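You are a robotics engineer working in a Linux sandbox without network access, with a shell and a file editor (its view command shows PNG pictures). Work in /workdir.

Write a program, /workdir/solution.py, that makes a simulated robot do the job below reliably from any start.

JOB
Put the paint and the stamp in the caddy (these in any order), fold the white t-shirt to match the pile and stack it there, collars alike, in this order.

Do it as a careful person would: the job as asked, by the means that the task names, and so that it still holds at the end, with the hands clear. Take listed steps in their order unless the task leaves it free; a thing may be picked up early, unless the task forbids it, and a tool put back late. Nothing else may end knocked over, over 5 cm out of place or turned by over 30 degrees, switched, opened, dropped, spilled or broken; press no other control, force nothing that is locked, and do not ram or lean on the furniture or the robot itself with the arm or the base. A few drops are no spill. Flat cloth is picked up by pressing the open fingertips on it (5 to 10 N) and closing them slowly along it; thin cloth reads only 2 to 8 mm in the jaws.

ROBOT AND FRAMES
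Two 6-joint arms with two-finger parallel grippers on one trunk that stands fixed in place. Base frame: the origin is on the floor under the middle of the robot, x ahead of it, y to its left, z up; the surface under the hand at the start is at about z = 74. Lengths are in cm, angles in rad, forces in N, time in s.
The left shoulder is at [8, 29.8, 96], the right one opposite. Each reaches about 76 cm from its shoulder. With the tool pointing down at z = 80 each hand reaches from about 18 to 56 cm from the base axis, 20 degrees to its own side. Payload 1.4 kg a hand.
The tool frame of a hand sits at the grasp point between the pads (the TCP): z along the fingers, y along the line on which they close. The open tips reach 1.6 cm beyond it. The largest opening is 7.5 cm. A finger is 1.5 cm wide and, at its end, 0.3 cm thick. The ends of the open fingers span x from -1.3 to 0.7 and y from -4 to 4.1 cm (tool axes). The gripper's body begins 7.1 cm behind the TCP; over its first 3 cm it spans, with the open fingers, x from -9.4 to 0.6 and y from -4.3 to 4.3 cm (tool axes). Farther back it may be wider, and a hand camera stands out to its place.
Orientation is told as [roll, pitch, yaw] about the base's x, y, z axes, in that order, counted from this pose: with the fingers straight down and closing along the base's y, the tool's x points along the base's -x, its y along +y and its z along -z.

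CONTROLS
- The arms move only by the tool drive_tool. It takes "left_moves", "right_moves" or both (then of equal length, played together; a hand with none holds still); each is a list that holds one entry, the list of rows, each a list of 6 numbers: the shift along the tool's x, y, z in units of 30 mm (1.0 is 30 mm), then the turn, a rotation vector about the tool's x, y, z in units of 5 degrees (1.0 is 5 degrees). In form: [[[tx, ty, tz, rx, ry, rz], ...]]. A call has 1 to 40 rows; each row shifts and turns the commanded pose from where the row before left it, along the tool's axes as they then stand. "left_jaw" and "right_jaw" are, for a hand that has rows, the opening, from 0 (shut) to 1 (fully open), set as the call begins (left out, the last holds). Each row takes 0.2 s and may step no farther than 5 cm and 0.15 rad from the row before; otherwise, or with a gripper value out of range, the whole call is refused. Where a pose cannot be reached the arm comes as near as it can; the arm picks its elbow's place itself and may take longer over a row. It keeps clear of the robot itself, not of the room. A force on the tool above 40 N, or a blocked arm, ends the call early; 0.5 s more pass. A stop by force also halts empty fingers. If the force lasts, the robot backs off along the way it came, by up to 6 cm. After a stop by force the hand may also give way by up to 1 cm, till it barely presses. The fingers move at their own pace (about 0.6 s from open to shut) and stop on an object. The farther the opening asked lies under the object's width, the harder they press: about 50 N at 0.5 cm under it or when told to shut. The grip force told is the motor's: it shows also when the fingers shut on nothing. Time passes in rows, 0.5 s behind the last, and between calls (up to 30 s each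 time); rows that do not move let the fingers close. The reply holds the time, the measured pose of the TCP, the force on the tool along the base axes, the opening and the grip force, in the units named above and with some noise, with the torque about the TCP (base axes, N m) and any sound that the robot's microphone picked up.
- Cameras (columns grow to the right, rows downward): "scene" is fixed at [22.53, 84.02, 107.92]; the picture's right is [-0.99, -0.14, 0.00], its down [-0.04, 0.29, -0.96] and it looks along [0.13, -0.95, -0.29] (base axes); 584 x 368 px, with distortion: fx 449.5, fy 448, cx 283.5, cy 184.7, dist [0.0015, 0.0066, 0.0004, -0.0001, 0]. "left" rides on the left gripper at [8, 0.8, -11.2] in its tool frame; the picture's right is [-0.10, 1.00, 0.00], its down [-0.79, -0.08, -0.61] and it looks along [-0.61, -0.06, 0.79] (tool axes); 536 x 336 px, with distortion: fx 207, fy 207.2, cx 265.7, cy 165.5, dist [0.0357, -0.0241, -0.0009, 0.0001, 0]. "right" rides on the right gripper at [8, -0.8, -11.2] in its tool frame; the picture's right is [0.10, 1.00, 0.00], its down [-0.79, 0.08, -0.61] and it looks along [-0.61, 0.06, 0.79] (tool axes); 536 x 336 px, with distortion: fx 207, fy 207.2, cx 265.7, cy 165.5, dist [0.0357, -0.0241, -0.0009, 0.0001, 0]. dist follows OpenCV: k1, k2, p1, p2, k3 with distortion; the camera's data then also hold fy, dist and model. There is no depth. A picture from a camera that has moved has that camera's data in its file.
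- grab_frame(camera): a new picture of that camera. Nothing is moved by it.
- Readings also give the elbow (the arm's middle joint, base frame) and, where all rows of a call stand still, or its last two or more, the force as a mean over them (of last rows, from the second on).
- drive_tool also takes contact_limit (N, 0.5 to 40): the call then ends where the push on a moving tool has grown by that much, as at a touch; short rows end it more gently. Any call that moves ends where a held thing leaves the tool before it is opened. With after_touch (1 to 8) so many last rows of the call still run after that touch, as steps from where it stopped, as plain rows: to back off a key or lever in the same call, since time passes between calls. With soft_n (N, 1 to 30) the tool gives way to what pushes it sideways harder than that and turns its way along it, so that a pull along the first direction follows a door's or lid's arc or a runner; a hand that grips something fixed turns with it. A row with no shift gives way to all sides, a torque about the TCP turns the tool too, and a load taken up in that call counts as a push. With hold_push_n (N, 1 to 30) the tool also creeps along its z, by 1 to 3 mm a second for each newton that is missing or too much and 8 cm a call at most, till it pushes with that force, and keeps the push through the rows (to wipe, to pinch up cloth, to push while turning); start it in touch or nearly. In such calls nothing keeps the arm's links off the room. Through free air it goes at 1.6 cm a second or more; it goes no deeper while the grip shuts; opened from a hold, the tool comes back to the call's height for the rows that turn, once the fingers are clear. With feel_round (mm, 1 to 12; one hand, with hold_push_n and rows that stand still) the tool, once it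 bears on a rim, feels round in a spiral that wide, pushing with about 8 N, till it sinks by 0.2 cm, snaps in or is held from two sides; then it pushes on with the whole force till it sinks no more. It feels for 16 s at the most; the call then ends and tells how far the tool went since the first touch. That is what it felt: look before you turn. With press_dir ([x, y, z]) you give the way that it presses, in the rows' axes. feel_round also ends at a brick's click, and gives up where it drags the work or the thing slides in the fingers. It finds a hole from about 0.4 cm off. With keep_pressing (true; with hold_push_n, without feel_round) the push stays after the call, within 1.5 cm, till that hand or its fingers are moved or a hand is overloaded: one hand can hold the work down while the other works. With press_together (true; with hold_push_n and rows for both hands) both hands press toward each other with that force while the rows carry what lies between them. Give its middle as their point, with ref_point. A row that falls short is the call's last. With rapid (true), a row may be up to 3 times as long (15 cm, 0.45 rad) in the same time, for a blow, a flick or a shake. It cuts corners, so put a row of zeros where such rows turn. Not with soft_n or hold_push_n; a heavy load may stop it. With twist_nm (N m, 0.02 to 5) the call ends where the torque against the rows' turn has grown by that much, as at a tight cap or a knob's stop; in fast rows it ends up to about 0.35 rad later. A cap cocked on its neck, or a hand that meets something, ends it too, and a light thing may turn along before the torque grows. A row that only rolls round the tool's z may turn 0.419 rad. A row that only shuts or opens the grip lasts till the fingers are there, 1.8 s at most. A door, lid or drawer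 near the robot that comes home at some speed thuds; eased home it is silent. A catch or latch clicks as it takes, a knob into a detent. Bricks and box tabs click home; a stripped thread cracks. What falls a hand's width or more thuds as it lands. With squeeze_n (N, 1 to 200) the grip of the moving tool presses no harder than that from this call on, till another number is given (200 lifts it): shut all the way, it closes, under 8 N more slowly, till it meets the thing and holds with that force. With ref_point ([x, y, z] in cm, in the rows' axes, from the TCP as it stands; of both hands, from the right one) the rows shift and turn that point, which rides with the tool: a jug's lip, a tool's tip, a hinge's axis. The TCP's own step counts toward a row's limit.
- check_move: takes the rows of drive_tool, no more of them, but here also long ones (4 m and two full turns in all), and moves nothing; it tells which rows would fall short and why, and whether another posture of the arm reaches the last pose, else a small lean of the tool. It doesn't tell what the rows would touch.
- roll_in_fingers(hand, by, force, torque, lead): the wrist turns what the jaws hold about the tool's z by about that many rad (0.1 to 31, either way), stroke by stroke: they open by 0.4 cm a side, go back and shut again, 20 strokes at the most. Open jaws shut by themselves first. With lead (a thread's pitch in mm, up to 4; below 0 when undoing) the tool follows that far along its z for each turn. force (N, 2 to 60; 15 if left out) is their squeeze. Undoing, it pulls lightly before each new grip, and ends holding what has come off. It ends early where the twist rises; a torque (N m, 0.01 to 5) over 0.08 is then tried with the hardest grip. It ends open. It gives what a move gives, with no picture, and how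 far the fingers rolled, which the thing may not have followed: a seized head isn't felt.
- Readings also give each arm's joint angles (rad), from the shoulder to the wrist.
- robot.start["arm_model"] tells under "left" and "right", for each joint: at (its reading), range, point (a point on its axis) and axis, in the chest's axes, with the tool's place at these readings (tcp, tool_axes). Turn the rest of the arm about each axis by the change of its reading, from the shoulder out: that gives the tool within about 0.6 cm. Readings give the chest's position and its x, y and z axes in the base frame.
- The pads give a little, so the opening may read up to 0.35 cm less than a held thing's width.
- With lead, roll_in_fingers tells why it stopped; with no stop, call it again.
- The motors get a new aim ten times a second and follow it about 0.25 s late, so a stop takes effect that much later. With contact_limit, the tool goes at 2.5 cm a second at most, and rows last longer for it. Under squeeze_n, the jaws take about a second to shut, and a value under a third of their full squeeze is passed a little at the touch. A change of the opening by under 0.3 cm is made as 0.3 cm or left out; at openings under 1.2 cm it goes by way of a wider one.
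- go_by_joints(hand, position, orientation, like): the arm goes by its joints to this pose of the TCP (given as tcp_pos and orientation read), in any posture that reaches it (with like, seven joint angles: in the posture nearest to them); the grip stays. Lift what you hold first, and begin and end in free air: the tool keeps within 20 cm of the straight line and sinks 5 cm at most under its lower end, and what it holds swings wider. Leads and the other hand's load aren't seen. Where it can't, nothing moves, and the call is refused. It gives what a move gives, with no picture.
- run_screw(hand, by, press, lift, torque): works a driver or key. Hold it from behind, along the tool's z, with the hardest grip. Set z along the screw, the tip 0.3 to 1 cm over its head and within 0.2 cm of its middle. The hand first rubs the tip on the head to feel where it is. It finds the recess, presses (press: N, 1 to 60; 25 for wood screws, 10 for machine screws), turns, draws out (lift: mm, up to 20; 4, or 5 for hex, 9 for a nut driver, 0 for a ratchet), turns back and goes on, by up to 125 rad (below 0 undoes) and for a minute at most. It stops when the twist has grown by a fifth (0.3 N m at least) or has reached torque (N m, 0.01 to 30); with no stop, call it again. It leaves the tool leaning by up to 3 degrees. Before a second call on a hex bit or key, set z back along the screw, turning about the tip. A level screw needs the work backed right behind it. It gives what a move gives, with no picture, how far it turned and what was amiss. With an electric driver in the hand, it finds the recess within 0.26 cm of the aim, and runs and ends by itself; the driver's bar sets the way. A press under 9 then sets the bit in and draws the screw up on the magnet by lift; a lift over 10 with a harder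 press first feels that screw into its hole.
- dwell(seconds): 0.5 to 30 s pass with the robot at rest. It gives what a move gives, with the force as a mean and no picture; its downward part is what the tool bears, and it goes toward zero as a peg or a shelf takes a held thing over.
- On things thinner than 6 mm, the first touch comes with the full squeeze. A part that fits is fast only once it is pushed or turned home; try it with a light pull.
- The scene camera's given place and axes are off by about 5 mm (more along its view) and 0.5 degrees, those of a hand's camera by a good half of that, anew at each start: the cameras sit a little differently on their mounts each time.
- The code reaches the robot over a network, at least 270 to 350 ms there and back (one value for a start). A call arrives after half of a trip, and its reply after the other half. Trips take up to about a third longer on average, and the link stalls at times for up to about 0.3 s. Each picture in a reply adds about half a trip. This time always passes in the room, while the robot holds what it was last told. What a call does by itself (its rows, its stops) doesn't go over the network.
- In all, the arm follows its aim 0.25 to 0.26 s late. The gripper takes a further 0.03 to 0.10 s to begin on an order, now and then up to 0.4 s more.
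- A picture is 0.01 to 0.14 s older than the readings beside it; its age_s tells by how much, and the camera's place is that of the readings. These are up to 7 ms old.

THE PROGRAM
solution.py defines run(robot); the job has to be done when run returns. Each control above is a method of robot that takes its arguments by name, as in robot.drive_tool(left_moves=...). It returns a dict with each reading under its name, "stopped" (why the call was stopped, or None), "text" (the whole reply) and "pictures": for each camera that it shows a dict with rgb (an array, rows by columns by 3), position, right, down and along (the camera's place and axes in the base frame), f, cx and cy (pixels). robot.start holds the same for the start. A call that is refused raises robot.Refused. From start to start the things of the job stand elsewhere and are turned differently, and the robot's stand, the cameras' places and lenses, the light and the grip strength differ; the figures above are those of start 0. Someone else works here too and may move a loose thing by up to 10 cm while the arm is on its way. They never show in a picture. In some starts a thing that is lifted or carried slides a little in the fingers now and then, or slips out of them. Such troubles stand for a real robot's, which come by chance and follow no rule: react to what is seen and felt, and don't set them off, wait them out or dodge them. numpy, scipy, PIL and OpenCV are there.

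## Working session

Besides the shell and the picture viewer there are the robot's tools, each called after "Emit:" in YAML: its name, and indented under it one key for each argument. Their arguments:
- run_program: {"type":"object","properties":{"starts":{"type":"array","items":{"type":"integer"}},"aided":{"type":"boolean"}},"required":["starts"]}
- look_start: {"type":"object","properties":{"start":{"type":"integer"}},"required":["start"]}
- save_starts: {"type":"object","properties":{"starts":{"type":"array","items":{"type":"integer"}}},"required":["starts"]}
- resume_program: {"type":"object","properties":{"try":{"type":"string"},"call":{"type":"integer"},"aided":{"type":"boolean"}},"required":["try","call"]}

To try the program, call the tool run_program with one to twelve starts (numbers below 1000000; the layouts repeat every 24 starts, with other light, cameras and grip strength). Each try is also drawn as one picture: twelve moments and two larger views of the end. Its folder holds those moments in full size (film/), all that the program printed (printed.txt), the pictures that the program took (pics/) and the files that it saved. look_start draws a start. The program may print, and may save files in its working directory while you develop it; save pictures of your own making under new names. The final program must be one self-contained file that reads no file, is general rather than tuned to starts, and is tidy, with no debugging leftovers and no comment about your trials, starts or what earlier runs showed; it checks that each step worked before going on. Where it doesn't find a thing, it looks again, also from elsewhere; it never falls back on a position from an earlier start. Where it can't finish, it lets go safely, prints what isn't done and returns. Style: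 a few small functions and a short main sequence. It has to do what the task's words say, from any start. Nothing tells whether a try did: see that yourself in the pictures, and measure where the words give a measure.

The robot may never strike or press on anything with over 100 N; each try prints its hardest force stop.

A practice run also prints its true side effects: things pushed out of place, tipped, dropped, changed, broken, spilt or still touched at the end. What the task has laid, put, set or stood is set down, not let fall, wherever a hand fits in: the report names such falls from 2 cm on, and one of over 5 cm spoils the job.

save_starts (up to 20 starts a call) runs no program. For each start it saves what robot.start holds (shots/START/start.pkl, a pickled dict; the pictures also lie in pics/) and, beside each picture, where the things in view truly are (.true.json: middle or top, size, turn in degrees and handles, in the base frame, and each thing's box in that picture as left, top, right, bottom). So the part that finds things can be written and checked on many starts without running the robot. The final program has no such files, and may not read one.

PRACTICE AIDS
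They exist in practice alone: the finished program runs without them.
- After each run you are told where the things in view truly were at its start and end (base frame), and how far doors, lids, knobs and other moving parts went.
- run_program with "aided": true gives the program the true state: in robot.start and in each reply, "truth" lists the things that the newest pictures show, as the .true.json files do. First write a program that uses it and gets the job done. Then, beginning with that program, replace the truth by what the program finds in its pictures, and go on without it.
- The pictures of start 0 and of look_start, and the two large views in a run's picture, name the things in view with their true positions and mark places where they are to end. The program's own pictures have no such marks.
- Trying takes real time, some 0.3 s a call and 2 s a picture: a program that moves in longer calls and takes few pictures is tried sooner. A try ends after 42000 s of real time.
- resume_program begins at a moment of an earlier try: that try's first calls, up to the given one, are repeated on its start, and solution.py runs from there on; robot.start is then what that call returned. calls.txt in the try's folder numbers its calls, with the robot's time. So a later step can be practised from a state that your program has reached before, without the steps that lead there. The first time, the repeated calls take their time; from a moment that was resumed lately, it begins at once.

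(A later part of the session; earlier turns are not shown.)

```bash
cd /workdir/dev; cat p7_cloth.py p8_shirt.py p9_plan.py
```

```text
# ---------------------------------------------------------------- handling cloth

STIFFNESS = np.array([9000.0, 9000.0, 3000.0])


def tips_at(xy, height, R):
    """The pose that has the lowest point of the shut fingertips at a height over a place."""
    return at(xy, height + 0.8 * abs(R[2, 0])) - R @ [-0.3, 0, TIP], R


def tips(rig, hand):
    p, R = rig.pose(hand)
    return p + R @ [-0.3, 0, TIP] - (TABLE + 0.8 * abs(R[2, 0])) * UP


def ground(rig, xy):
    """The height of what lies under a place: the pile or the table."""
    return PILE.height * (np.abs(rig.things[PILE].site.local(xy)) < [11.3, 9.3]).all()


def pressed(hand, pose, force):
    """The aim at which the soft joints push straight down with a force at a read pose."""
    q = joints(hand, *pose)[0]
    links, R = chain(hand, q)
    levers = (pose[0] - links[:3])[:, :2] @ way(q[0])
    bent, bent_axes = chain(hand, q + np.r_[0, force * levers / STIFFNESS, 0, 0])
    return pose[0] + bent[-1] - links[-1], bent_axes @ R.T @ pose[1]


def pinch_options(rig, hand, xy, yaw, leeway):
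    """Cost and pose of pinches with level fingertips at a yaw or, less gladly, its opposite, give or take a leeway."""
    options = []
    for off, back in product(np.linspace(-leeway, leeway, 1 + 2 * int(leeway / 0.24)), (0, np.pi)):
        twist = abs(wrap(yaw + back + off - azimuth(hand, xy)))
        options += [(0.01 * twist + 0.04 * (back + abs(off) + abs(tilt - 0.3)),
                     tips_at(xy, ground(rig, xy) + 2, attitude(yaw + back + off, tilt)))
                    for tilt in np.arange(-0.48, 0.85, 0.12) if twist < 2.2]
    return options


def plan_corners(rig, corners, hands=HANDS):
    """For each hand the place and tool axes of the best pinch at corners (place, heading), and the room that it leaves."""
    plans = []
    for order in permutations(hands, len(corners)):
        options = {h: pinch_options(rig, h, xy, easier_yaw(h, xy, xy, yaw, 0)[0], 1.0) for h, (xy, yaw) in zip(order, corners)}
        poses, room = choose(rig, options, 4.0)
        plans.append(({h: (xy, poses[h][1]) for h, (xy, yaw) in zip(order, corners)}, room))
    return max(plans, key=lambda plan: plan[1])


def plan_line(rig, places, goals, yaw):
    """The same for a line with a place for each hand, with the wrists set for carrying it to goals."""
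    turned = bearing_of(goals) - bearing_of(places)
    poses, room = choose(rig, {h: pinch_options(rig, h, xy, easier_yaw(h, xy, goals[h], yaw, turned)[0], 0.3)
                               for h, xy in places.items()}, 4.5)
    return {h: (xy, poses[h][1]) for h, xy in places.items()}, room


def bearing_of(places):
    """The heading of the line from the right hand's place to the left one's, counted from straight across."""
    line = places["left"] - places["right"]
    return np.arctan2(-line[..., 0], line[..., 1])


def easier_yaw(hand, start, end, yaw, turned):
    """Of a yaw and its opposite, the one that twists a wrist less on a way along which it is turned; and how much."""
    change = turned - azimuth(hand, end) + azimuth(hand, start)
    midway = wrap(2 * (yaw - azimuth(hand, start)) + change) / 2
    return azimuth(hand, start) + midway - change / 2, abs(midway) + abs(change) / 2


def expect(rig, places, within):
    for hand, place in places.items():
        if np.linalg.norm(tips(rig, hand) - place) > within:
            raise Missed(f"the {hand} hand fell short")


def press_on(rig, spots, width, force=6.0):
    """Set open fingertips down; spots hold a place and tool axes for each hand."""
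    def poses(height):
        return {h: tips_at(xy, ground(rig, xy) + height, R) for h, (xy, R) in spots.items()}

    idle = {h: parked(h) for h in HANDS if h not in spots and not holding(rig, h)}
    rig.travel(poses(3.5) | idle, jaws={h: width for h in spots})
    expect(rig, {h: [*xy, ground(rig, xy) + 3.5] for h, (xy, R) in spots.items()}, 2.5)
    rig.move({h: [pose] for h, pose in poses(2).items()}, step=2.5)
    touch = {h: rig.as_read(h, pose) for h, pose in poses(0).items()}
    rig.drive({h: [between(rig.aim[h], p, 0.5), p] + [pressed(h, p, force * k / 3) for k in (1, 2, 3)]
               for h, p in touch.items()}, pressing=True)


def pinch(rig, spots, width=3.5):
    """Press open fingertips on cloth, shut them and lift a little; a hand that comes up empty presses again, harder."""
    for force in (6.0, 9.0):
        press_on(rig, spots, width, force)
        rig.grip({h: 0 for h in spots}, rows=1)
        rig.move({h: [tips_at(xy, ground(rig, xy) + 2.5, R)] for h, (xy, R) in spots.items()}, step=1.2,
                 jaws={h: 0 for h in spots})
        spots = {h: spot for h, spot in spots.items() if not holding(rig, h)}
        if not spots:
            return
    raise Missed("a pinch is empty")


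def holding(rig, hand):
    return 0.1 < rig.opening(hand) < 2.0


def span(rig):
    return np.linalg.norm(tips(rig, "left") - tips(rig, "right"))


def twist_of(hand, pose):
    """How far a tool is turned about its own axis from its arm's heading."""
    across = perp(way(azimuth(hand, pose[0]))) @ (pose[1] @ DOWN)[:2]
    return float(np.arctan2(across[0], across[1]))


def carrying_options(hand, point, twist, lean):
    """Cost and pose of ways to have the fingertips at a point (x, y, height), leaning outward as wished."""
    bearing = azimuth(hand, point)
    return [(0.03 * abs(tilt - lean) + 0.15 * abs(roll),
             tips_at(point, point[2], turn(np.r_[way(bearing), 0] * roll) @ attitude(bearing + twist, tilt, bearing)))
            for tilt in np.arange(-0.6, 1.9, 0.1) for roll in (0, -0.3, 0.3)]


def sweep(rig, paths, yaws=None, lean=0.3, step=3.5, within=5.0, **options):
    """Carry what the hands hold along paths of (x, y, height), in step, turning them to some yaws on the way."""
    paths = {h: np.vstack([tips(rig, h), path]) for h, path in paths.items()}
    lengths = np.max([np.linalg.norm(np.diff(path, axis=0), axis=1) for path in paths.values()], 0)
    marks = np.r_[0, np.cumsum(lengths)]
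    first = {h: twist_of(h, rig.pose(h)) for h in paths}
    last = {h: np.clip(wrap(yaws[h] - azimuth(h, paths[h][-1])) if yaws else first[h], -1.8, 1.8) for h in paths}
    stops = []
    for s in np.concatenate([np.linspace(a, b, 2 + int((b - a) / 12))[1:] for a, b in zip(marks, marks[1:])]):
        poses, room = choose(rig, {h: carrying_options(h, [np.interp(s, marks, c) for c in path.T],
                                                       first[h] + s / marks[-1] * (last[h] - first[h]), lean)
                                   for h, path in paths.items()}, 2.0)
        stops.append(poses)
        if room < 0.03: log('   stop', room, len(poses) > 1 and apart(poses), *[p[0] for p in poses.values()]) #DEV
    rig.move({h: [poses[h] for poses in stops] for h in paths}, step=step, swing=0.14, **options)
    expect(rig, {h: path[-1] for h, path in paths.items()}, within)
    if not all(holding(rig, h) for h in paths):
        raise Missed("the cloth has slipped out")


def lay(rig, site, half, path, yaws=None, **options):
    """Carry the line of cloth between the hands till it lies across a site, and along a path of (ahead, height) there."""
    now = {h: tips(rig, h) for h in HANDS}
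    first, turned = bearing_of(now), bearing_of(site.ends(0, half)) - bearing_of(now)
    start, goal = (now["left"] + now["right"]) / 2, np.r_[site(path[0][0], 0), path[0][1]]
    stops = []
    for share in np.linspace(0, 1, 2 + int(max(abs(turned) / 0.4, np.linalg.norm(goal - start) / 15)))[1:]:
        middle = start + [share, share, share ** 0.5 if goal[2] > start[2] else share] * (goal - start)
        width = span(rig) / 2 + share ** 0.5 * (abs(half) - span(rig) / 2)
        stops.append((Site(middle[:2], first + share * turned).ends(0, width), middle[2]))
    stops += [(site.ends(ahead, half), height) for ahead, height in path[1:]]
    yaws = yaws or {h: twist_of(h, rig.pose(h)) + azimuth(h, now[h]) + turned for h in HANDS}
    sweep(rig, {h: [(*places[h], height) for places, height in stops] for h in HANDS}, yaws, pressing=True, **options)


def let_go(rig, hands, width=3.5):
    rig.grip({h: width for h in hands}, rows=1, squeeze_n=200)
    rig.move({h: [raised(h, rig.pose(h), min(rig.pose(h)[0][2] + rise, TABLE + 50)) for rise in (2, 8)] for h in hands})


# ---------------------------------------------------------------- seeing the shirt

class Sight:
    """The shirt from above."""

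    def __init__(self, rig, views, near, height=0.5):
        self.views, self.grid = views, Grid(np.array(near[:2]) - 42, np.array(near[:2]) + 42, 0.25)
        self.hues, self.seen = from_above(views, self.grid, height)
        self.on_table = rig.table.grid.value(rig.table.inside, self.grid.xy) > 0.3
        cloth = self.grid.opened(white(self.hues) & (self.seen > 0) & self.on_table, 0.5)
        self.mask = ndimage.binary_fill_holes(largest(self.grid.closed(cloth, 0.75)))
        self.cells = self.grid.xy[self.mask]
        self.area = len(self.cells) * self.grid.cell ** 2
        self.middle = self.cells.mean(0) if self.area else np.array(near[:2])

    def blind_spot(self):
        """The middle of the largest patch on or beside the shirt that no picture shows well."""
        blind = (self.grid.distance(self.mask) < 2) & (self.seen < 0.011) & self.on_table & (self.grid.xy[..., 0] > 18)
        blind = largest(blind)
        return self.grid.xy[blind].mean(0) if blind.sum() * self.grid.cell ** 2 > 3 else None

    def corner(self, direction, near=None, inset=1.9):
        """Where to pinch the corner that sticks out farthest in a direction, and the heading in which it points."""
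        cells = self.cells if near is None else self.cells[np.linalg.norm(self.cells - near, axis=1) < 8]
        if not len(cells):
            raise Missed("no cloth where it was expected")
        tip = cells[cells @ direction > (cells @ direction).max() - 0.3].mean(0)
        outward = unit(tip - self.cells[np.linalg.norm(self.cells - tip, axis=1) < 4.5].mean(0))
        return tip - inset * outward, heading(outward)

    def sharpness(self, xy):
        """The share of the surroundings of a place that isn't cloth."""
        return 1 - (np.linalg.norm(self.cells - xy, axis=1) < 5).sum() * self.grid.cell ** 2 / (25 * np.pi)

    def extent(self, site, aside):
        """From where to where ahead the shirt reaches, along a line that runs to the side of a site."""
        ahead, beside = site.local(self.cells).T
        ahead = ahead[abs(beside - aside) < 0.6]
        return (ahead.min(), ahead.max()) if len(ahead) else (0.0, 0.0)


def see_shirt(rig, near, height=0.5):
    """Take pictures until the whole shirt has been seen."""
    views, spot = [], near
    for twist in (0.0, 0.0, 0.7, -0.7, 0.0, 1.2, -1.2):
        hand = nearer(spot)
        pose = vantage(rig, hand, spot, 36, twist)
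        if pose is not None:
            rig.travel({hand: pose, other(hand): parked(other(hand))}, jaws={hand: 7.5})
            views.append(rig.look(hand))
        sight = Sight(rig, views, near, height)
        spot = sight.blind_spot()
        if spot is None:
            break
    return sight


def find_shirt(rig):
    """See the shirt where it was left, or else look for it all over the table."""
    for _ in range(3):
        near, sight = rig.shirt, see_shirt(rig, rig.shirt)
        rig.shirt = sight.middle if sight.area > 120 else largest_white(rig, tour(rig)).mean(0)
        if sight.area > 120 and np.linalg.norm(sight.middle - near) < 16:
            return sight
    raise Failed("the shirt was not found")


def largest_white(rig, views):
    """The places of the table that the largest white thing covers."""
    grid = rig.table.grid
    hues, seen = from_above(views, grid, 2)
    cells = grid.xy[largest(grid.opened(white(hues) & (seen > 0) & (rig.table.inside > 1), 1.5))]
    if not len(cells):
        raise Failed("the shirt was not found")
    return cells


# The shirt's outline when it lies open: along it from its hem, and across it.
HALF_SHIRT = np.array([(0, 15.6), (13, 15.6), (26, 15.6), (24, 20.5), (33, 24), (38, 15.6), (42, 6)])
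SHIRT = np.vstack([HALF_SHIRT, HALF_SHIRT[::-1] * [1, -1]])
CUFFS = SHIRT[[4, -5]]


class Lie:
    """How the shirt lies: the one fold of its outline that looks most like its silhouette."""

    def __init__(self, sight):
        self.sight = sight
        cut, raster = Grid((-2, -26), (45, 26), 0.5), Grid((0.7, -33), (48, 33), 1.5).xy.reshape(-1, 2)
        corners = ((SHIRT - cut.low) / cut.cell).astype(np.int32)
        cloth = cv2.fillPoly(np.zeros(cut.xy.shape[:2]), [corners[:, ::-1]], 1)
        folds = [Site([21, 0] + d * way(a), a) for a in np.arange(0, np.pi, np.pi / 24) for d in np.arange(-26, 27, 2.0)]
        shapes = np.array([np.maximum(*[cut.value(cloth, fold(side * raster[:, :1], raster[:, 1:])) for side in (1, -1)])
                           for fold in folds])
        hull = cv2.approxPolyDP(cv2.convexHull(sight.cells.astype(np.float32)), 1.2, True)[:, 0].astype(float)
        sides = [Site(a, heading(perp(b - a))) for a, b in zip(hull, np.roll(hull, -1, 0)) if np.linalg.norm(b - a) > 6]
        edges = [Site(side(0, side.local(sight.middle)[1] + slide), side.angle)
                 for side in sides for slide in np.arange(-12, 13, 1.5)]
        shared = shapes @ np.array([sight.grid.value(sight.mask, edge(raster[:, :1], raster[:, 1:])) for edge in edges]).T
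        likeness = shared / (shapes.sum(1)[:, None] + sight.area / 1.5 ** 2 - shared)
        i, j = np.unravel_index(np.argmax(likeness), likeness.shape)
        self.fold, self.edge, self.likeness = folds[i], edges[j], likeness[i, j]
        self.face_up = len(printed(sight.grid, sight.hues, sight.mask)) * sight.grid.cell ** 2 > 4
        chest, cuffs = self.place(np.array([(27.0, 0), (24, 0)])), self.place(CUFFS)
        across = perp(unit(cuffs[0] - cuffs[1]))
        self.upward = across * np.sign(across @ (chest[0] - chest[1]))

    def place(self, points):
        """Where points of the outline lie on the table."""
        local = self.fold.local(points)
        return self.edge(abs(local[:, :1]), local[:, 1:])

    def cuffs(self):
        """Where to pinch the ends of both sleeves; None unless both stick out."""
        cuffs = self.place(CUFFS)
        if self.likeness < 0.85 or np.linalg.norm(cuffs[0] - cuffs[1]) < 38:
            return None
        spots = [self.sight.corner(unit(cuff - cuffs.mean(0)), cuff) for cuff in cuffs]
        return spots if min(self.sight.sharpness(xy) for xy, _ in spots) > 0.3 else None

    def body(self):
        """A frame at the middle of the hem that faces the collar; None unless it lies open and even."""
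        hem, chest = self.place(np.array([(2.0, 0), (22, 0)]))
        site, levels = Site(hem, heading(chest - hem)), np.arange(3, 20, 2.0)
        for _ in range(3):
            site = Site(site(np.median([self.sight.extent(site, b)[0] for b in range(-12, 13, 3)]), 0), site.angle)
            sides = np.array([self.sight.extent(Site(site.origin, site.angle + np.pi / 2), -a) for a in levels])
            slope, offset = np.polyfit(levels, sides.mean(1), 1)
            site = Site(site(0, offset), site.angle + np.arctan(slope))
        widths, hems = np.diff(sides)[:, 0], [self.sight.extent(site, b)[0] for b in (-12, -6, 0, 6, 12)]
        even = np.abs(widths - 31).max() < 2.8 and np.ptp(hems) < 3 and self.sight.extent(site, 0)[1] > 29
        return site if even and self.likeness > 0.85 and self.upward @ site.ahead > 0.9 else None


# ---------------------------------------------------------------- choosing where to work

def off_shelf(xy):
    x, y = xy[..., 0] - 16, abs(xy[..., 1]) - 43.5
    return np.hypot(np.maximum(x, 0), np.maximum(y, 0)) + np.minimum(np.maximum(x, y), 0)


class Space:
    """By how many cm places on the table are free, or within the reach of a hand."""

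    def __init__(self, rig, without=(), also=()):
        self.grid, self.inside = rig.table.grid, rig.table.inside
        posts = [p for name, p in rig.obstacles.items() if name not in without] + [thing.posts() for thing in also]
        posts = np.vstack([np.zeros(4)] + posts)
        distance, nearest = cKDTree(posts[:, :2]).query(self.grid.xy)
        self.clear = distance - posts[nearest, 2]
        self.open = np.minimum.reduce([self.inside, self.clear - 1, off_shelf(self.grid.xy) - 2])

    def free(self, xy):
        return self.grid.value(self.open + 30, xy) - 30

    def reach(self, hand, xy, height=0.0, yaw=None):
        """For fingertips at a height; a pinch whose yaw is set can't lean as far outward."""
        radius, farthest = np.linalg.norm(xy - BASE[hand][:2], axis=-1), np.interp(height, [0, 8, 45, 60], [64, 72, 71, 61])
        if yaw is not None:
            farthest = np.minimum(farthest, 55 + 18 * abs(np.cos(yaw - azimuth(hand, xy))))
        margins = [farthest - radius, radius - 18, off_shelf(xy) - 7]
        return np.minimum.reduce(margins + [self.grid.value(self.clear, xy) - 5] * (height < 12))

    def both(self, places, height=0.0, yaw=None):
        """For both hands at once, whose arms, seen from above, have to stay apart."""
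        left, right = ([BASE[h][:2] + share * (places[h] - BASE[h][:2]) for share in (0.4, 0.6, 0.8, 1)] for h in HANDS)
        return np.min([np.linalg.norm(a - b, axis=-1) - 8 for a in left for b in right]
                      + [20 * (2.0 - abs(bearing_of(places)))] + [self.reach(h, places[h], height, yaw) for h in HANDS], 0)

    def either_way(self, a, b, yaw=None):
        """For a pinch at two places, by whichever hands do it better."""
        return np.maximum(*[self.both(dict(zip(HANDS, pair)), 0, yaw) for pair in ((a, b), (b, a))])

    def best(self, margins, angles=np.arange(36) * np.pi / 18, cost=lambda sites: 0):
        """The site that leaves the widest margins, and how tight it is (over 1: too tight somewhere)."""
        x, y, angle = np.meshgrid(np.arange(10, 78, 2.0), np.arange(-74, 62, 2.0), angles)
        sites = Site(np.column_stack([x.ravel(), y.ravel()]), angle.ravel())
        tightness = np.exp(-np.clip(margins(sites), -60, 60) / 2.5).sum(0) + cost(sites)
        k = np.argmin(tightness)
        self.least = np.array(margins(Site(sites.origin[k:k + 1], sites.angle[k:k + 1])))[:, 0] #DEV
        return Site(sites.origin[k], sites.angle[k]), tightness[k]


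def route(space, thing, goal):
    """A thing at seven places on its way to a goal; the way keeps clear of everything else, with a bend at the fourth."""
    stops, posts = np.vstack([goal.xy, space.grid.xy[::4, ::4].reshape(-1, 2)]), thing.posts()
    costs = 0.02 * np.linalg.norm(stops - goal.xy, axis=1)
    for end in (thing.xy, goal.xy):
        places = end + np.linspace(0, 1, 9)[:, None, None] * (stops - end)
        overlap = (posts[:, 2] - space.free(places[..., None, :] + posts[:, :2] - thing.xy)).max(-1)
        costs = costs + np.linalg.norm(stops - end, axis=1) * (1 + 0.5 * np.maximum(overlap, 0).mean(0))
    bend = stops[np.argmin(costs)]
    places = np.vstack([np.linspace(thing.xy, bend, 4), np.linspace(bend, goal.xy, 4)[1:]])
    gone = np.cumsum(np.r_[0, np.linalg.norm(np.diff(places, axis=0), axis=1) + 1e-6])
    return [Thing(thing.kind, [*xy, thing.yaw + s / gone[-1] * wrap(goal.yaw - thing.yaw)]) for xy, s in zip(places, gone)]


TRAIL = 36.0


def trail_site(rig, hand):
    """Where one hand can draw the hanging shirt out along the table, and the other pinch its tail."""
    space, picker = Space(rig), other(hand)
    return space.best(lambda s: [space.reach(hand, s(0, 0), 56), space.reach(hand, s(TRAIL, 0), 20)]
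                      + [space.both({hand: s(TRAIL, 0), picker: s(a, 0)}, 20) - 6 for a in (4, 12)]
                      + [space.reach(picker, s(a, 0)) - 3 for a in (2, 12)]
                      + [space.free(s(a, b)) for a, b in ((-3, 0), (10, 10), (10, -10), (TRAIL, 8), (TRAIL, -8))])[0]


class Drape:
    """A way to lay cloth out behind the line between the hands; its outline and the next pinches count from that line."""

    def __init__(self, width, length, outline, pinches=(), yaw=None):
        self.width, self.length, self.pinches, self.yaw = width, length, pinches, yaw
        self.outline = [(a, side * b) for a, b in outline for side in (1, -1)]
        self.path = [(-length - 6, length + 4), (4 - length, length - 6), (-5, 3), (0, 1)]

    def margins(self, space, s, side):
        """Side is 1 if the left hand is on the left of the way that the hands go, else -1."""
        yaw = None if self.yaw is None else s.angle + self.yaw
        return ([space.both(s.ends(a, side * self.width / 2), height) for a, height in (self.path[0], (0, 0))]
                + [space.free(s(*point)) for point in self.outline + [(-self.length - 5, -10), (-self.length - 5, 10)]]
                + [space.either_way(s(*a), s(*b), yaw) for a, b in self.pinches])

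    def site(self, space, side):
        return space.best(lambda s: self.margins(space, s, side))


CREASE = 20.7
BY_DIAGONAL = Drape(49, 31, [(0, 26), (-15, 20), (-31, 13), (-15, 5)], [((0, 25), (-30, -12)), ((0, -25), (-30, 12))])
BY_SLEEVES = Drape(46, 34, [(0, 24), (-9, 21), (-20, 16), (-33, 16), (5, 6), (-15, 5)], [((-12, 14), (-12, -14))], np.pi / 2)
BY_MIDDLE = Drape(29, 21, [(0, 16), (-3, 20), (-12, 24), (-21, 16), (-11, 6)])

# The last fold: the hands hold the halved shirt along a line beside its middle, and go (outward, height) over the pile.
FOLD_LINE = 7.3
ZIGZAG = [(-1, 32), (-21, 10), (-12, 8), (-4, 3), (0, 1)]


class Stacking:
    """How the shirt gets on the pile: on which side it is held (1: its left), and which hand has the collar end (1: left)."""

    def __init__(self, side, collar):
        self.side, self.collar, self.half = side, collar, -10.0 * side * collar

    def rim(self, pile):
        """The frame, facing outward, of the line on the pile at which the hands end."""
        return Site(pile(-0.5, 7.0 * self.side), pile.angle + self.side * np.pi / 2)

    def line(self, crease):
        """The places of the hands on a shirt that was halved at a site."""
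        return {h: crease(-11 - 10 * k * self.collar, -FOLD_LINE * self.side) for h, k in zip(HANDS, (1, -1))}

    def place_pile(self, space, pile):
        """Choose the nearest place for the pile at which both hands get over it."""
        def margins(s):
            return ([space.both(self.rim(s).ends(a, self.half), PILE.height + z) for a, z in (ZIGZAG[0], ZIGZAG[1], ZIGZAG[-1])]
                    + [space.free(s(a, b)) + 1 for a in (-11, 11) for b in (-9, 9)] + [space.reach("right", s.origin) - 4])

        site, tightness = space.best(margins, [pile.yaw], lambda s: 0.1 * np.linalg.norm(s.origin - pile.xy, axis=1))
        self.pile = Thing(PILE, [*site.origin, pile.yaw])
        return tightness

    def place_shirt(self, space, side):
        """Choose where to halve the shirt, so that the hands can take it from there to the pile."""
        def margins(s):
            line, goals = self.line(s), self.rim(self.pile.site).ends(0, self.half)
            twists = [easier_yaw(h, line[h], goals[h], s.angle + np.pi / 2, bearing_of(goals) - bearing_of(line))[1] for h in HANDS]
            return BY_MIDDLE.margins(space, s, side) + [space.both(line, 0, s.angle + np.pi / 2), 10 * (2.3 - np.maximum(*twists))]

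        self.crease, tightness = space.best(margins)
        return tightness


def plan_stacking(rig, side):
    """The best way to the pile for a shirt that is halved with the left hand on one side or the other."""
    pile, space, plans = rig.things[PILE], Space(rig, without=["pile"]), []
    for plan in (Stacking(*signs) for signs in product((1, -1), repeat=2)):
        tightness = plan.place_pile(space, pile)
        plan.passed = route(space, pile, plan.pile)
        plan.dev = [tightness, space.least.min()] #DEV
        free = Space(rig, also=plan.passed)
        plans.append((tightness + plan.place_shirt(free, side), plan))
        plan.dev += [plans[-1][0] - tightness, free.least.min(), free.least.argmin(), plan.passed[3].xy] #DEV
    rig.dev = plans #DEV
    return min(plans, key=lambda option: option[0])[1]
```

```bash
cd /workdir/dev; cat pa_move.py pb_fold.py pc_main.py
```

```text
# ---------------------------------------------------------------- moving the caddy and the pile aside, and back

LOAD = ("caddy", "stamp", "paint")


def parking(rig):
    """A place at which the caddy is out of the way of the folding."""
    caddy, used = rig.things[CADDY], []
    with rig.ignoring(*LOAD, "shirt"):
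        for side in (1, -1):
            plan, cuffs = plan_stacking(rig, side), BY_SLEEVES.site(Space(rig), side)[0]
            used += [cuffs(*p) for p in BY_SLEEVES.outline] + [plan.crease(*p) for p in BY_MIDDLE.outline]
            used += [post[:2] for pile in plan.passed for post in pile.posts()]
    space, used, options = Space(rig, without=LOAD), cKDTree(used), []
    if used.query(caddy.xy)[0] > 14:
        return caddy
    for hand in HANDS:
        site, tightness = space.best(lambda s: [used.query(s.origin)[0] - 15, space.free(s.origin) - 7, space.reach(hand, s.origin) - 8],
                                     [0.0], lambda s: 0.04 * np.linalg.norm(s.origin - caddy.xy, axis=1))
        yaw = caddy.yaw + azimuth(hand, site.origin) - azimuth(hand, caddy.xy)
        options.append((tightness + np.exp(-space.reach(hand, caddy.xy)), Thing(CADDY, [*site.origin, yaw])))
    return min(options, key=lambda option: option[0])[1]


def plan_slide(rig, thing, goal, holds, height, width, moving):
    """The hand and the poses that slide a thing to a goal with the most room, by one of some holds (ahead, aside, yaw)."""
    way_there, plans = route(Space(rig, without=moving), thing, goal), []
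    for hand, (ahead, aside, yaw), tilt in product(HANDS, holds, np.arange(-0.1, 0.75, 0.1)):
        poses = [tips_at(t.site(ahead, aside), height, attitude(t.yaw + yaw, tilt)) for t in way_there]
        with rig.ignoring(*moving):
            room = min(rig.room(hand, pose, width) for pose in poses[::3])
        with rig.ignoring(thing.kind.name):
            room_at_start = rig.room(hand, poses[0], width)
        effort = 0.02 * (abs(tilt - 0.2) + abs(twist_of(hand, poses[3])) + 0.3 * abs(ahead))
        plans.append((3 * min(room, 0.1) + min(room_at_start, 0.05) - effort, hand, poses))
    log('plan_slide', *[(round(p[0], 2), p[1], p[2][0][0], p[2][0][1][:, 2], p[2][3][0], p[2][-1][0]) for p in [max(plans, key=lambda plan: plan[0])]]) #DEV
    return max(plans, key=lambda plan: plan[0])[1:]


def slide_caddy(rig, goal):
    """Take the caddy by the middle of a long wall and slide it, till it stands at a goal."""
    for _ in range(4):
        caddy = rig.things[CADDY]
        if caddy.near(goal, 2.5, 0.25):
            return
        hand, poses = plan_slide(rig, caddy, goal, list(product((-1.5, 0, 1.5), (-4.15, 4.15), (0, np.pi))), 1.8, 2.6, LOAD)
        p, R = poses[0]
        rig.travel({hand: (p + 10 * UP, R), other(hand): parked(other(hand))}, jaws={hand: 2.6})
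        rig.settle({hand: (p + 10 * UP, R)})
        if rig.move({hand: [(p + 3 * UP, R), (p, R)]}, step=1.5):
            rig.grip({hand: 0}, rows=4, squeeze_n=15)
            rig.move({hand: [(q + 0.2 * UP, Q) for q, Q in poses[1:]]}, step=1.5, swing=0.06)
        rig.grip({hand: 2.6}, squeeze_n=200)
        p, R = rig.pose(hand)
        rig.move({hand: [raised(hand, (p, R), p[2] + rise) for rise in (4, 11)]}, step=2)
        see_caddy(rig, goal)
    raise Failed("the caddy could not be moved")


def see_caddy(rig, expected):
    """Find the caddy, whose ends look alike, and what is in it."""
    caddy = locate(rig, CADDY, expected.xy)
    rig.note(Thing(CADDY, [*caddy.xy, expected.yaw + wrap(2 * (caddy.yaw - expected.yaw)) / 2]))
    for kind in (STAMP, PAINT):
        locate(rig, kind, caddy.xy)


def drag_pile(rig, goal):
    """Press on the bare pile and draw it along, till it lies at a goal."""
    for _ in range(4):
        pile = rig.things[PILE]
        if pile.near(goal, 2.0, 0.2):
            return
        beyond = Thing(PILE, [*(goal.xy + 1.2 * unit(goal.xy - pile.xy)), goal.yaw])
        hand, poses = plan_slide(rig, pile, beyond, [(0, 0, k * np.pi / 6) for k in range(12)], PILE.height, 7.5, ["pile"])
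        press_on(rig, {hand: (pile.xy, poses[0][1])}, 7.5)
        rows = [between(a, b, share) for a, b in zip(poses, poses[1:]) for share in np.linspace(0, 1, 1 + rows_for(a, b, 1.3, 0.1))[1:]]
        rig.drive({hand: [pressed(hand, rig.as_read(hand, pose), 6.0) for pose in rows]}, pressing=True)
        rig.aim[hand] = rig.read(hand)
        let_go(rig, [hand], 7.5)
        locate(rig, PILE, goal.xy)
    raise Failed("the pile could not be moved")


def strokes(stack, shift, turned):
    """Pushes on the sides of the stack that help to shift and turn it: the side's frame, where to touch it and the stroke."""
    for k in range(4):
        side, (depth, width) = Site(stack.xy, stack.yaw + k * np.pi / 2), (11.0, 9.0)[::(-1) ** k]
        slant = np.clip(wrap(heading(shift) - side.angle), -0.45, 0.45)
        length = min(shift @ way(side.angle + slant), 10.0)
        if length > 0.7:
            lever = np.clip(110 * turned / length, -5, 5)
            aside = np.clip(-(lever + depth * np.sin(slant)) / np.cos(slant), 3.5 - width, width - 3.5)
            yield side, side(-depth, aside), length * way(side.angle + slant)


def push_stack(rig, stack, shift, turned):
    """One push with shut fingertips low on the stack's side, the fingers leaning away from it; returns the stroke."""
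    plans = []
    for side, touch, stroke in strokes(stack, shift, turned):
        for hand, askew, lean in product(HANDS, np.linspace(-1.6, 1.6, 9), (0.3, 0.15, 0.0)):
            R = attitude(side.angle + np.pi + askew, lean + 0.3 * abs(np.sin(askew)), side.angle)
            poses = [tips_at(xy, 0.8, R) for xy in (touch - 3.5 * side.ahead, touch - side.ahead, touch + stroke - 0.3 * side.ahead)]
            with rig.ignoring("pile"):
                room = min(rig.room(hand, pose, 0.0) for pose in poses[::2])
            gain = 1 - np.linalg.norm(shift - stroke) / np.linalg.norm(shift)
            plans.append((gain + 20 * min(room, 0.03) + min(room, 0.1) + 0.3 * lean - 0.02 * abs(askew), hand, poses, stroke))
    _, hand, (start, touch, end), stroke = max(plans, key=lambda plan: plan[0])
    log('push', round(_, 2), hand, touch[0], touch[1][:, 2], 'stroke', stroke, 'shift', shift, 'turn', round(turned, 2)) #DEV
    rig.travel({hand: raised(hand, start, TABLE + 13), other(hand): parked(other(hand))}, jaws={hand: 0})
    rig.move({hand: [start]}, step=2.5)
    rig.settle({hand: start}, 0.4)
    rig.move({hand: [touch, end]}, step=1.3)
    back = end[0] + start[0] - touch[0], end[1]
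    rig.move({hand: [back, raised(hand, back, TABLE + 13)]})
    return stroke


def see_stack(rig, expected):
    for twists in ((0.0,), (-0.7, 0.7), (-1.3, 0, 1.3)):
        stack = find(look_at(rig, expected.xy, twists), STACK, rig.table, expected)
        log('see_stack', stack and (stack.xy, round(np.degrees(stack.yaw)), stack.misfit), 'TRUE', [(t['centre'], t['yaw'] + 90) for t in rig.robot.truth or [] if 'yellow' in t['name']]) #DEV
        if stack and stack.misfit < 0.8:
            return rig.note(stack)
    raise Failed("the pile was not found again")


def resting_place(home):
    """The pile's old place, or one so near it that it will do, at which the shirt on it stays off the robot's shelf."""
    def cost(place):
        room = off_shelf(Thing(STACK, [*home.xy, home.yaw] + place).posts()[:, :2]).min() - 2.6
        return np.linalg.norm(place[:2]) + 10 * abs(place[2]) - 5 * min(room, 0)

    places = [np.r_[r * way(a), yaw] for r in np.arange(0, 3.7, 0.6) for a in np.arange(0, 6.2, 0.3) for yaw in (-0.2, 0, 0.2)]
    return Thing(STACK, [*home.xy, home.yaw] + min(places, key=cost))


def push_home(rig, home):
    """Push the pile, with the shirt on it, back to where it lay."""
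    pile, rest, space = rig.things[PILE], resting_place(home), Space(rig, without=["pile"])
    stack = see_stack(rig, Thing(STACK, [*pile.xy, pile.yaw]))
    goal = Thing(STACK, [*(rest.xy + stack.xy - pile.xy), rest.yaw + stack.yaw - pile.yaw])
    for _ in range(24):
        if stack.near(goal, min(4.6 - np.linalg.norm(rest.xy - home.xy), 2.5), 0.28):
            return
        bend = route(space, stack, goal)[3].xy
        shift = (bend if np.linalg.norm(bend - stack.xy) > 3 else goal.xy) - stack.xy
        stroke = push_stack(rig, stack, shift, wrap(goal.yaw - stack.yaw))
        stack = see_stack(rig, Thing(STACK, [*(stack.xy + stroke), stack.yaw]))
    raise Failed("the pile is not back in its place")


# ---------------------------------------------------------------- opening the shirt out

def put_down(rig):
    """Lay down what cloth the hands hold, let go and take them away."""
    carrying = [h for h in HANDS if holding(rig, h) and tips(rig, h)[2] > 8][:1]
    for hand in sorted(HANDS, key=carrying.count):
        if hand in carrying:
            site = trail_site(rig, hand)
            rig.shirt = site(15, 0)
            with suppress(Missed):
                sweep(rig, {hand: [(*site(4, 0), 48), (*site(26, 0), 3)]})
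        let_go(rig, [hand])
        rig.travel({hand: parked(hand)})


def take_corner(rig, sight, attempt):
    """Pinch a corner of the shirt that sticks out and is easy to reach; return the hand that has it."""
    corners = [sight.corner(way(attempt + k * np.pi / 3)) for k in range(6)]
    plans = [(*plan_corners(rig, [corner]), sight.sharpness(corner[0])) for corner in corners]
    spots = max(plans, key=lambda plan: 5 * min(plan[1], 0.08) + plan[2])[0]
    pinch(rig, spots)
    return next(iter(spots))


def take_tail(rig, hand):
    """Lift the shirt by one hand and draw it out; the other hand pinches what hung lowest.  Returns how far apart they hold it."""
    site, picker, views = trail_site(rig, hand), other(hand), []
    rig.shirt = near = site(8, 0)
    rig.travel({picker: parked(picker)}, jaws={picker: 7.5})
    sweep(rig, {hand: [(*(tips(rig, hand)[:2] + site.origin) / 2, 45), (*site.origin, 57)]}, {hand: azimuth(hand, site.origin)}, hold=2)
    sweep(rig, {hand: [(*near, 50), (*site(TRAIL, 0), 57 - TRAIL)]})
    for _ in range(3):
        poses = [pose for twist in (0, 0.6, -0.6, 1.2, -1.2) if (pose := vantage(rig, picker, near, twist=twist))]
        if not poses:
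            raise Missed("the shirt's tail is out of sight")
        rig.travel({picker: max(poses, key=lambda pose: min(6, apart({picker: pose, hand: rig.pose(hand)})))})
        views.append(rig.look(picker))
        tail, before = Sight(rig, views, near).corner(-site.ahead), near
        near = tail[0]
        if np.linalg.norm(near - before) < 7:
            break
    length = np.linalg.norm(near - tips(rig, hand)[:2]) + tips(rig, hand)[2]
    log('LENGTH', length) #DEV
    pinch(rig, plan_corners(rig, [tail], [picker])[0])
    return length


def spread(rig, drape, sides):
    """Hang the shirt between the hands, widen them till it is taut, and lay it out."""
    space = Space(rig)
    (site, _), side = min(((drape.site(space, side), side) for side in sides), key=lambda option: option[0][1])
    log('spread', site.origin, round(site.angle, 2), side, _) #DEV
    rig.shirt = site(-drape.length / 2, 0)
    yaws = {h: easier_yaw(h, xy, xy, heading(unit(xy - site.origin) + site.ahead), 0)[0] for h, xy in site.ends(0, 20 * side).items()}
    for width in np.arange(np.clip(span(rig), drape.width - 10, drape.width - 6), 58, 3.5):
        lay(rig, site, side * width / 2, drape.path[:1], yaws, within=9)
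        log('gap', width, span(rig)) #DEV
        if width - span(rig) > 2.6:
            break
    lay(rig, site, side * (span(rig) + 0.5) / 2, drape.path[1:], yaws)
    let_go(rig, HANDS)


def lay_by_diagonal(rig, sight, attempt):
    """From any heap to a shirt that lies folded once: what hangs lowest, twice over, are a sleeve and the far hem corner."""
    hand = take_corner(rig, sight, attempt)
    for enough in (47, 40, 0):
        if take_tail(rig, hand) > enough:
            break
        let_go(rig, [hand])
        hand = other(hand)
    spread(rig, BY_DIAGONAL, (1, -1))


def lay_by_sleeves(rig, lie, spots):
    """Take both sleeves and lay the shirt out with its face up."""
    facing = np.sign(perp(lie.upward) @ (spots["left"][0] - spots["right"][0]))
    pinch(rig, spots)
    spread(rig, BY_SLEEVES, [facing if lie.face_up else -facing])


def open_out(rig):
    """Handle the shirt till it lies open with its face up; return its sight and its frame."""
    by_sleeves = 0
    for attempt in range(16):
        sight = find_shirt(rig)
        lie = Lie(sight)
        body, cuffs = lie.body(), lie.cuffs()
        spots, room = plan_corners(rig, cuffs) if cuffs else (None, -1)
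        log('LIE', attempt, round(lie.likeness, 2), 'face', lie.face_up, 'body', bool(body), 'cuffs', bool(cuffs), round(room, 2)); draw(rig, sight, f'o{rig.robot.n}', cuffs or ()) #DEV
        if body and lie.face_up and Space(rig).either_way(body(CREASE, 14), body(CREASE, -14), body.angle + np.pi / 2) > -3:
            return sight, body
        by_sleeves = by_sleeves + 1 if room > -0.02 and by_sleeves < 4 else 0
        try:
            if by_sleeves:
                lay_by_sleeves(rig, lie, spots)
            else:
                lay_by_diagonal(rig, sight, attempt)
        except Missed as trouble: #DEV
            log('MISSED', trouble); put_down(rig) #DEV
        except Missed:
            put_down(rig)
    raise Failed("the shirt could not be opened out")


# ---------------------------------------------------------------- folding and stacking

def lift_line(rig, places, pull, path):
    """Raise the pinched line, pulled a little taut, along a path of (shift, height); return half its length."""
    middle = (places["left"] + places["right"]) / 2
    sweep(rig, {h: [(*(xy + pull * unit(xy - middle) + shift), height) for shift, height in path] for h, xy in places.items()},
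          lean=0.1, pressing=True)
    return np.linalg.norm(places["left"] - middle) + pull


def fold_in_half(rig, sight, body):
    """Pinch a ridge across the open shirt and lay it down with the chest on top; return the plan for the rest."""
    across, space = Site(body(CREASE, 0), body.angle + np.pi / 2), Space(rig)
    low, high = sight.extent(across, 1.5)
    ends = {facing: dict(zip(HANDS, [across(high - 1.3, 0), across(low + 1.3, 0)][::facing])) for facing in (1, -1)}
    side = -max(ends, key=lambda facing: space.both(ends[facing], 0, across.angle))
    plan = plan_stacking(rig, side)
    log('PLAN side', side, 'held', plan.side, 'collar', plan.collar, 'pile', plan.pile.xy, 'crease', plan.crease.origin, plan.crease.angle, plan.dev) #DEV
    pinch(rig, plan_line(rig, ends[-side], plan.crease.ends(0, 14 * side), across.angle)[0], 3.6)
    half = side * lift_line(rig, ends[-side], 0.6, [(0, 13), (0, 25)])
    rig.shirt = plan.crease(-11, 0)
    lay(rig, plan.crease, half, BY_MIDDLE.path[:1], lean=0.1, hold=3)
    lay(rig, plan.crease, half, BY_MIDDLE.path[1:], lean=0.1, step=2.5)
    let_go(rig, HANDS, 2.4)
    return plan


def fold_line(rig, plan):
    """Look at the halved shirt; return the places at which the hands take it for the last fold."""
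    sight, site, asides = see_shirt(rig, rig.shirt, 1.0), plan.crease, np.arange(-11, 12, 2.0)
    for _ in range(2):
        slope, offset = np.polyfit(asides, [sight.extent(site, b)[1] for b in asides], 1)
        site = Site(site(offset, 0), site.angle - np.arctan(slope))
        edges = sight.extent(Site(site.origin, site.angle + np.pi / 2), 2)
        site = Site(site(0, np.mean(edges)), site.angle)
    depths, mark = [-sight.extent(site, b)[0] for b in (-7, 0, 7)], printed(sight.grid, sight.hues, sight.mask)
    aside = -FOLD_LINE * plan.side
    ends = [site(ahead, aside) for ahead in sight.extent(site, aside) + np.array([1.0, -1.0])]
    log('HALVED', site.origin, site.angle, 'depths', np.array(depths), 'edges', np.array(edges), 'print', len(mark), len(mark) and site.local(mark.mean(0)), 'area', sight.area); draw(rig, sight, f'h{rig.robot.n}', [(e, site.angle + np.pi / 2) for e in ends]) #DEV
    if min(depths) < 19.5 or max(depths) > 24.5 or len(mark) < 50:
        raise Missed("the halves don't lie on each other")
    return dict(zip(HANDS, ends[::plan.collar]))


def fold_onto_pile(rig, plan, places):
    """Lift the halved shirt along a line beside its middle, and lay it on the pile so that both sides go under."""
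    rim, line = plan.rim(rig.things[PILE].site), Site(np.zeros(2), bearing_of(places))
    outward = line.ahead * np.sign(plan.half)
    spots, room = plan_line(rig, places, rim.ends(0, plan.half), line.angle)
    log('fold pinch', room) #DEV
    pinch(rig, spots, 4.6)
    half = np.sign(plan.half) * lift_line(rig, places, 0.3, [(-6 * outward, 16), (0, 31), (0, 37)])
    path, rig.shirt = np.array(ZIGZAG) + [0, PILE.height], rig.things[PILE].xy
    lay(rig, rim, half, path[:1], lean=0.1, hold=5)
    film(rig) #DEV
    lay(rig, rim, half, path[1:2], lean=0.1, step=3)
    film(rig) #DEV
    with rig.ignoring("pile"):
        lay(rig, rim, half, path[2:], lean=0.1, step=2.5)
    film(rig) #DEV
    let_go(rig, HANDS, 2.6)


def lies_neatly(rig):
    """Whether the shirt covers the pile evenly, in its size and with its print showing in the middle."""
    pile = rig.things[PILE]
    sight = Sight(rig, look_at(rig, pile.xy), pile.xy, PILE.height + 1.5)
    if sight.area < 250:
        return False
    local, mark = pile.site.local(sight.cells), printed(sight.grid, sight.hues, sight.mask)
    low, high = np.percentile(local, (2, 98), axis=0) / 0.96
    log('PACKET', low, high, 'out', low - local.min(0), local.max(0) - high, 'print', len(mark), len(mark) and pile.site.local(mark.mean(0)), 'area', sight.area, 'pile', pile.xy, pile.yaw); draw(rig, sight, f'k{rig.robot.n}'); film(rig) #DEV
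    return True


def clear_pile(rig, home):
    """Take the shirt off the pile if it lies there, and draw the pile out of the way again."""
    sight = find_shirt(rig)
    if any(ground(rig, xy) for xy in sight.cells[::50]):
        with suppress(Missed):
            hand = take_corner(rig, sight, 0)
            sweep(rig, {hand: [(*tips(rig, hand)[:2], 45)]})
        put_down(rig)
    locate(rig, PILE, rig.things[PILE].xy)
    drag_pile(rig, home)


def fold_and_stack(rig, home):
    """Fold the shirt onto the pile, which is drawn within the reach of both hands for it."""
    del rig.obstacles["shirt"]
    for tries_left in (3, 2, 1, 0):
        try:
            plan = fold_in_half(rig, *open_out(rig))
            places = fold_line(rig, plan)
            drag_pile(rig, plan.pile)
            fold_onto_pile(rig, plan, places)
            if lies_neatly(rig):
                return
        except Missed as trouble: #DEV
            log('MISSED', trouble); put_down(rig) #DEV
        except Missed:
            put_down(rig)
        if tries_left and not rig.things[PILE].near(home, 2.0, 0.2):
            clear_pile(rig, home)
    raise Failed("the shirt is not folded neatly on the pile")


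# ---------------------------------------------------------------- the job

def make_room(rig):
    slide_caddy(rig, parking(rig))


def return_pile(rig, home):
    if not rig.things[PILE].near(home, 3.0, 0.25):
        (push_home if ground(rig, rig.shirt) else drag_pile)(rig, home)


def return_caddy(rig, home):
    see_caddy(rig, rig.things[CADDY])
    slide_caddy(rig, home)
    stow(rig)


def done(rig, step, *arguments):
    """Take a step; if it can't be done, say so and let go safely."""
    try:
        step(rig, *arguments)
        return True
    except (Failed, Missed, rig.robot.Refused) as trouble:
        print(f"Not done ({step.__name__}): {trouble}")
        put_down(rig)
        return False


def run(robot):
    robot = Spy(robot) #DEV
    rig = Rig(robot)
    robot.rig = rig #DEV
    if done(rig, take_stock) and done(rig, stow):
        pile, caddy = rig.things[PILE], rig.things[CADDY]
        rig.homes = pile, caddy; save('stowed', (rig, [], None)) #DEV
        done(rig, make_room)
        done(rig, fold_and_stack, pile)
        done(rig, return_pile, pile)
        done(rig, return_caddy, caddy)
    else:
        print("Not done: the shirt is not folded")
    rig.travel({h: parked(h) for h in HANDS}, jaws={h: 7.5 for h in HANDS})
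```

```bash
cd /workdir/runs; ls | tail -15; cut -c1-200 031_start26/log.txt | head -50
```

```text
028_start232
029_start232
030_start232
031_start26
031_start27
031_start30
031_start32
031_start33
031_start34
031_start35
031_start37
031_start38
031_start39
031_start44
031_start46
#1 t=2.8 w=2 done/take_stock/survey/tour/travel | l [29.84 34.2  99.87] F[1.6, -0.2, 0.5] o7.5 g0.1 | r [ 25.78 -43.91 100.02] F[3.2, -2.0, 1.3] o7.5 g0.0
#2 t=4.1 w=3 done/take_stock/survey/tour/travel | l [ 35.34  35.19 101.01] F[-1.9, -0.4, -3.0] o7.5 g0.1
#4 t=5.9 w=5 done/take_stock/survey/tour/_look2/look | l [ 35.49  35.21 101.13] F[-1.4, -0.8, -1.5] o7.5 g0.0 | r [ 25.78 -43.92 100.  ] F[1.1, 0.3, 0.5] o7.5 g0.1
#6 t=8.2 w=8 done/take_stock/survey/tour/travel | l [49.67 26.23 93.26] F[-7.9, 0.1, -3.2] o7.5 g0.0
#8 t=10.1 w=10 done/take_stock/survey/tour/_look2/look | l [49.78 26.09 93.33] F[-3.2, 1.3, 1.0] o7.5 g0.1 | r [ 25.77 -43.92 100.  ] F[1.9, -0.8, 0.8] o7.5 g0.1
#10 t=13.4 w=14 done/take_stock/survey/tour/travel | l [59.42 10.53 91.26] F[-0.2, 0.0, 1.0] o7.5 g0.1
#12 t=16.8 w=18 done/take_stock/survey/tour/travel | l [45.38  7.56 88.65] F[-1.5, 2.3, -1.4] o7.5 g0.0
#14 t=18.6 w=20 done/take_stock/survey/tour/_look2/look | l [45.32  7.46 88.67] F[2.9, -1.7, 0.8] o7.5 g0.1 | r [ 25.75 -43.91  99.99] F[1.0, -0.2, 0.2] o7.5 g0.1
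#16 t=21.5 w=23 done/take_stock/survey/tour/travel | l [ 30.79  12.81 100.79] F[-1.5, -0.1, -0.9] o7.5 g0.1
#18 t=24.1 w=28 done/take_stock/survey/tour/travel | l [36.53 -9.   89.26] F[-5.9, 6.3, -1.9] o7.5 g0.2
#20 t=26.5 w=31 done/take_stock/survey/tour/travel | l [26.79  0.17 98.92] F[3.1, -2.7, 1.6] o7.5 g0.0
#22 t=29.9 w=34 done/take_stock/survey/tour/travel | l [29.19  6.59 90.26] F[-1.4, 2.0, -0.7] o7.5 g0.1
#24 t=33.2 w=37 done/take_stock/survey/tour/travel | l [29.8  34.07 99.88] F[4.0, 0.5, 2.2] o7.5 g0.0
#25 t=36.6 w=40 done/take_stock/survey/tour/travel | r [29.27 -6.65 90.16] F[-3.9, -4.9, -0.3] o7.5 g0.1
#27 t=38.4 w=42 done/take_stock/survey/tour/_look2/look | l [29.75 34.09 99.85] F[1.8, 0.0, 0.0] o7.5 g0.1 | r [29.28 -6.61 90.23] F[-0.3, -0.1, -0.4] o7.5 g0.0
#29 t=41.8 w=45 done/take_stock/survey/tour/travel | r [26.66 -0.49 98.68] F[-1.1, -2.1, -1.9] o7.5 g0.1
#31 t=44.1 w=48 done/take_stock/survey/tour/travel | r [36.84  9.26 89.32] F[-6.5, -7.1, -2.5] o7.5 g0.1
#33 t=46.0 w=50 done/take_stock/survey/tour/_look2/look | l [29.71 34.11 99.86] F[1.5, -0.2, 1.0] o7.5 g0.1 | r [36.87  9.42 89.42] F[-2.1, -2.8, -0.1] o7.5 g0.0
#35 t=48.5 w=53 done/take_stock/survey/tour/travel | r [ 30.81 -12.47 100.84] F[3.6, 3.0, 2.1] o7.5 g0.1
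#37 t=51.5 w=56 done/take_stock/survey/tour/travel | r [44.61 -7.36 89.23] F[4.2, 3.4, 0.1] o7.5 g0.0
#39 t=53.4 w=58 done/take_stock/survey/tour/_look2/look | l [29.69 34.11 99.86] F[-0.1, -0.6, -0.2] o7.5 g0.1 | r [44.79 -7.4  89.1 ] F[0.3, 1.1, 0.8] o7.5 g0.0
#41 t=55.2 w=60 done/take_stock/survey/tour/_look2/look | l [29.68 34.11 99.86] F[2.1, 0.4, -0.2] o7.5 g0.0 | r [44.79 -7.41 89.09] F[0.9, 0.3, -0.1] o7.5 g0.0
#43 t=57.1 w=62 done/take_stock/survey/tour/_look2/look | l [29.68 34.11 99.86] F[1.4, -0.5, 0.5] o7.5 g0.0 | r [44.78 -7.41 89.09] F[0.8, 1.8, 0.6] o7.5 g0.1
#44 t=60.0 w=65 done/take_stock/survey/tour/travel | r [ 59.5  -10.4   91.07] F[-9.8, -3.6, -1.2] o7.5 g0.1
#46 t=61.9 w=67 done/take_stock/survey/tour/_look2/look | l [29.67 34.11 99.86] F[0.1, -0.2, 0.4] o7.5 g0.0 | r [ 59.56 -10.44  91.13] F[-2.9, -1.1, -0.6] o7.5 g0.0
#48 t=65.4 w=70 done/take_stock/survey/tour/travel | r [ 50.   -26.02  92.51] F[-5.1, -0.4, -1.3] o7.5 g0.0
#50 t=67.2 w=73 done/take_stock/survey/tour/_look2/look | l [29.66 34.13 99.83] F[0.2, -0.4, 0.7] o7.5 g0.2 | r [ 49.97 -26.15  92.56] F[0.8, -0.5, -0.1] o7.5 g0.1
#52 t=69.1 w=75 done/take_stock/survey/tour/_look2/look | l [29.66 34.13 99.83] F[0.5, -0.6, 1.9] o7.5 g0.1 | r [ 49.97 -26.16  92.56] F[0.3, -0.4, 0.3] o7.5 g0.0
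#54 t=70.9 w=76 done/take_stock/survey/tour/_look2/look | l [29.66 34.13 99.83] F[1.8, -0.5, -0.7] o7.5 g0.1 | r [ 49.97 -26.16  92.57] F[0.2, 0.8, -0.7] o7.5 g0.1
#55 t=72.7 w=78 done/take_stock/survey/tour/travel | r [ 35.87 -35.12 100.94] F[4.3, -0.1, 1.8] o7.5 g0.1
#57 t=75.1 w=81 done/take_stock/survey/tour/travel | r [ 42.98 -51.39  94.14] F[-8.0, 3.4, -3.0] o7.5 g0.0
#59 t=76.9 w=83 done/take_stock/survey/tour/_look2/look | l [29.65 34.13 99.83] F[1.1, -0.1, -0.3] o7.5 g0.1 | r [ 43.   -51.5   94.18] F[-2.8, 2.3, -1.0] o7.5 g0.1
#61 t=80.1 w=86 done/take_stock/survey/tour/travel | r [ 27.25 -51.41 100.85] F[4.7, -2.8, 1.9] o7.5 g0.0
#63 t=81.9 w=88 done/take_stock/survey/tour/_look2/look | l [29.65 34.14 99.83] F[1.9, -0.1, 0.6] o7.5 g0.0 | r [ 27.19 -51.37 100.86] F[1.5, -1.4, 0.8] o7.5 g0.0
#65 t=84.2 w=91 done/take_stock/survey/tour/travel | r [ 11.76 -63.25  99.1 ] F[0.3, -2.0, 0.1] o7.5 g0.1
#67 t=86.0 w=93 done/take_stock/survey/tour/_look2/look | l [29.64 34.14 99.83] F[0.6, -0.1, -1.4] o7.5 g0.0 | r [ 11.6  -63.26  99.09] F[0.5, 1.1, 0.2] o7.5 g0.1
#69 t=87.8 w=95 done/take_stock/survey/tour/_look2/look | l [29.64 34.14 99.84] F[0.8, 0.0, 0.3] o7.5 g0.0 | r [ 11.6  -63.27  99.09] F[-0.8, 1.3, -0.6] o7.5 g0.0
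#71 t=89.7 w=97 done/take_stock/survey/tour/_look2/look | l [29.64 34.14 99.84] F[1.1, -0.3, 0.9] o7.5 g0.0 | r [ 11.6  -63.27  99.09] F[-0.7, 1.3, -0.3] o7.5 g0.0
#72 t=91.7 w=99 done/take_stock/survey/tour/travel | r [ 25.68 -44.05  99.81] F[2.3, -1.4, 2.1] o7.5 g0.1
#73 t=103.1 w=147 done/take_stock/locate/look_at/travel | l [ 29.45  34.16 100.14] F[-0.7, 0.5, -0.2] o7.5 g0.0 | r [ 46.95 -43.91  93.8 ] F[-7.9, 1.9, -2.4] o7.5 g0.1
#75 t=105.0 w=149 ne/take_stock/locate/look_at/_look2/look | l [ 29.45  34.16 100.14] F[-1.2, 0.3, -0.8] o7.5 g0.0 | r [ 46.97 -43.91  93.81] F[-2.2, 0.1, -0.5] o7.5 g0.0
#77 t=106.8 w=151 ne/take_stock/locate/look_at/_look2/look | l [ 29.45  34.15 100.14] F[-0.6, 0.4, -0.7] o7.5 g0.0 | r [ 46.98 -43.91  93.81] F[-1.2, 0.5, -0.7] o7.5 g0.1
#79 t=108.5 w=153 ne/take_stock/locate/look_at/_look2/look | l [ 29.45  34.15 100.14] F[-0.9, 0.7, 0.3] o7.5 g0.2 | r [ 46.98 -43.9   93.81] F[-2.2, 0.0, 0.2] o7.5 g0.2
```

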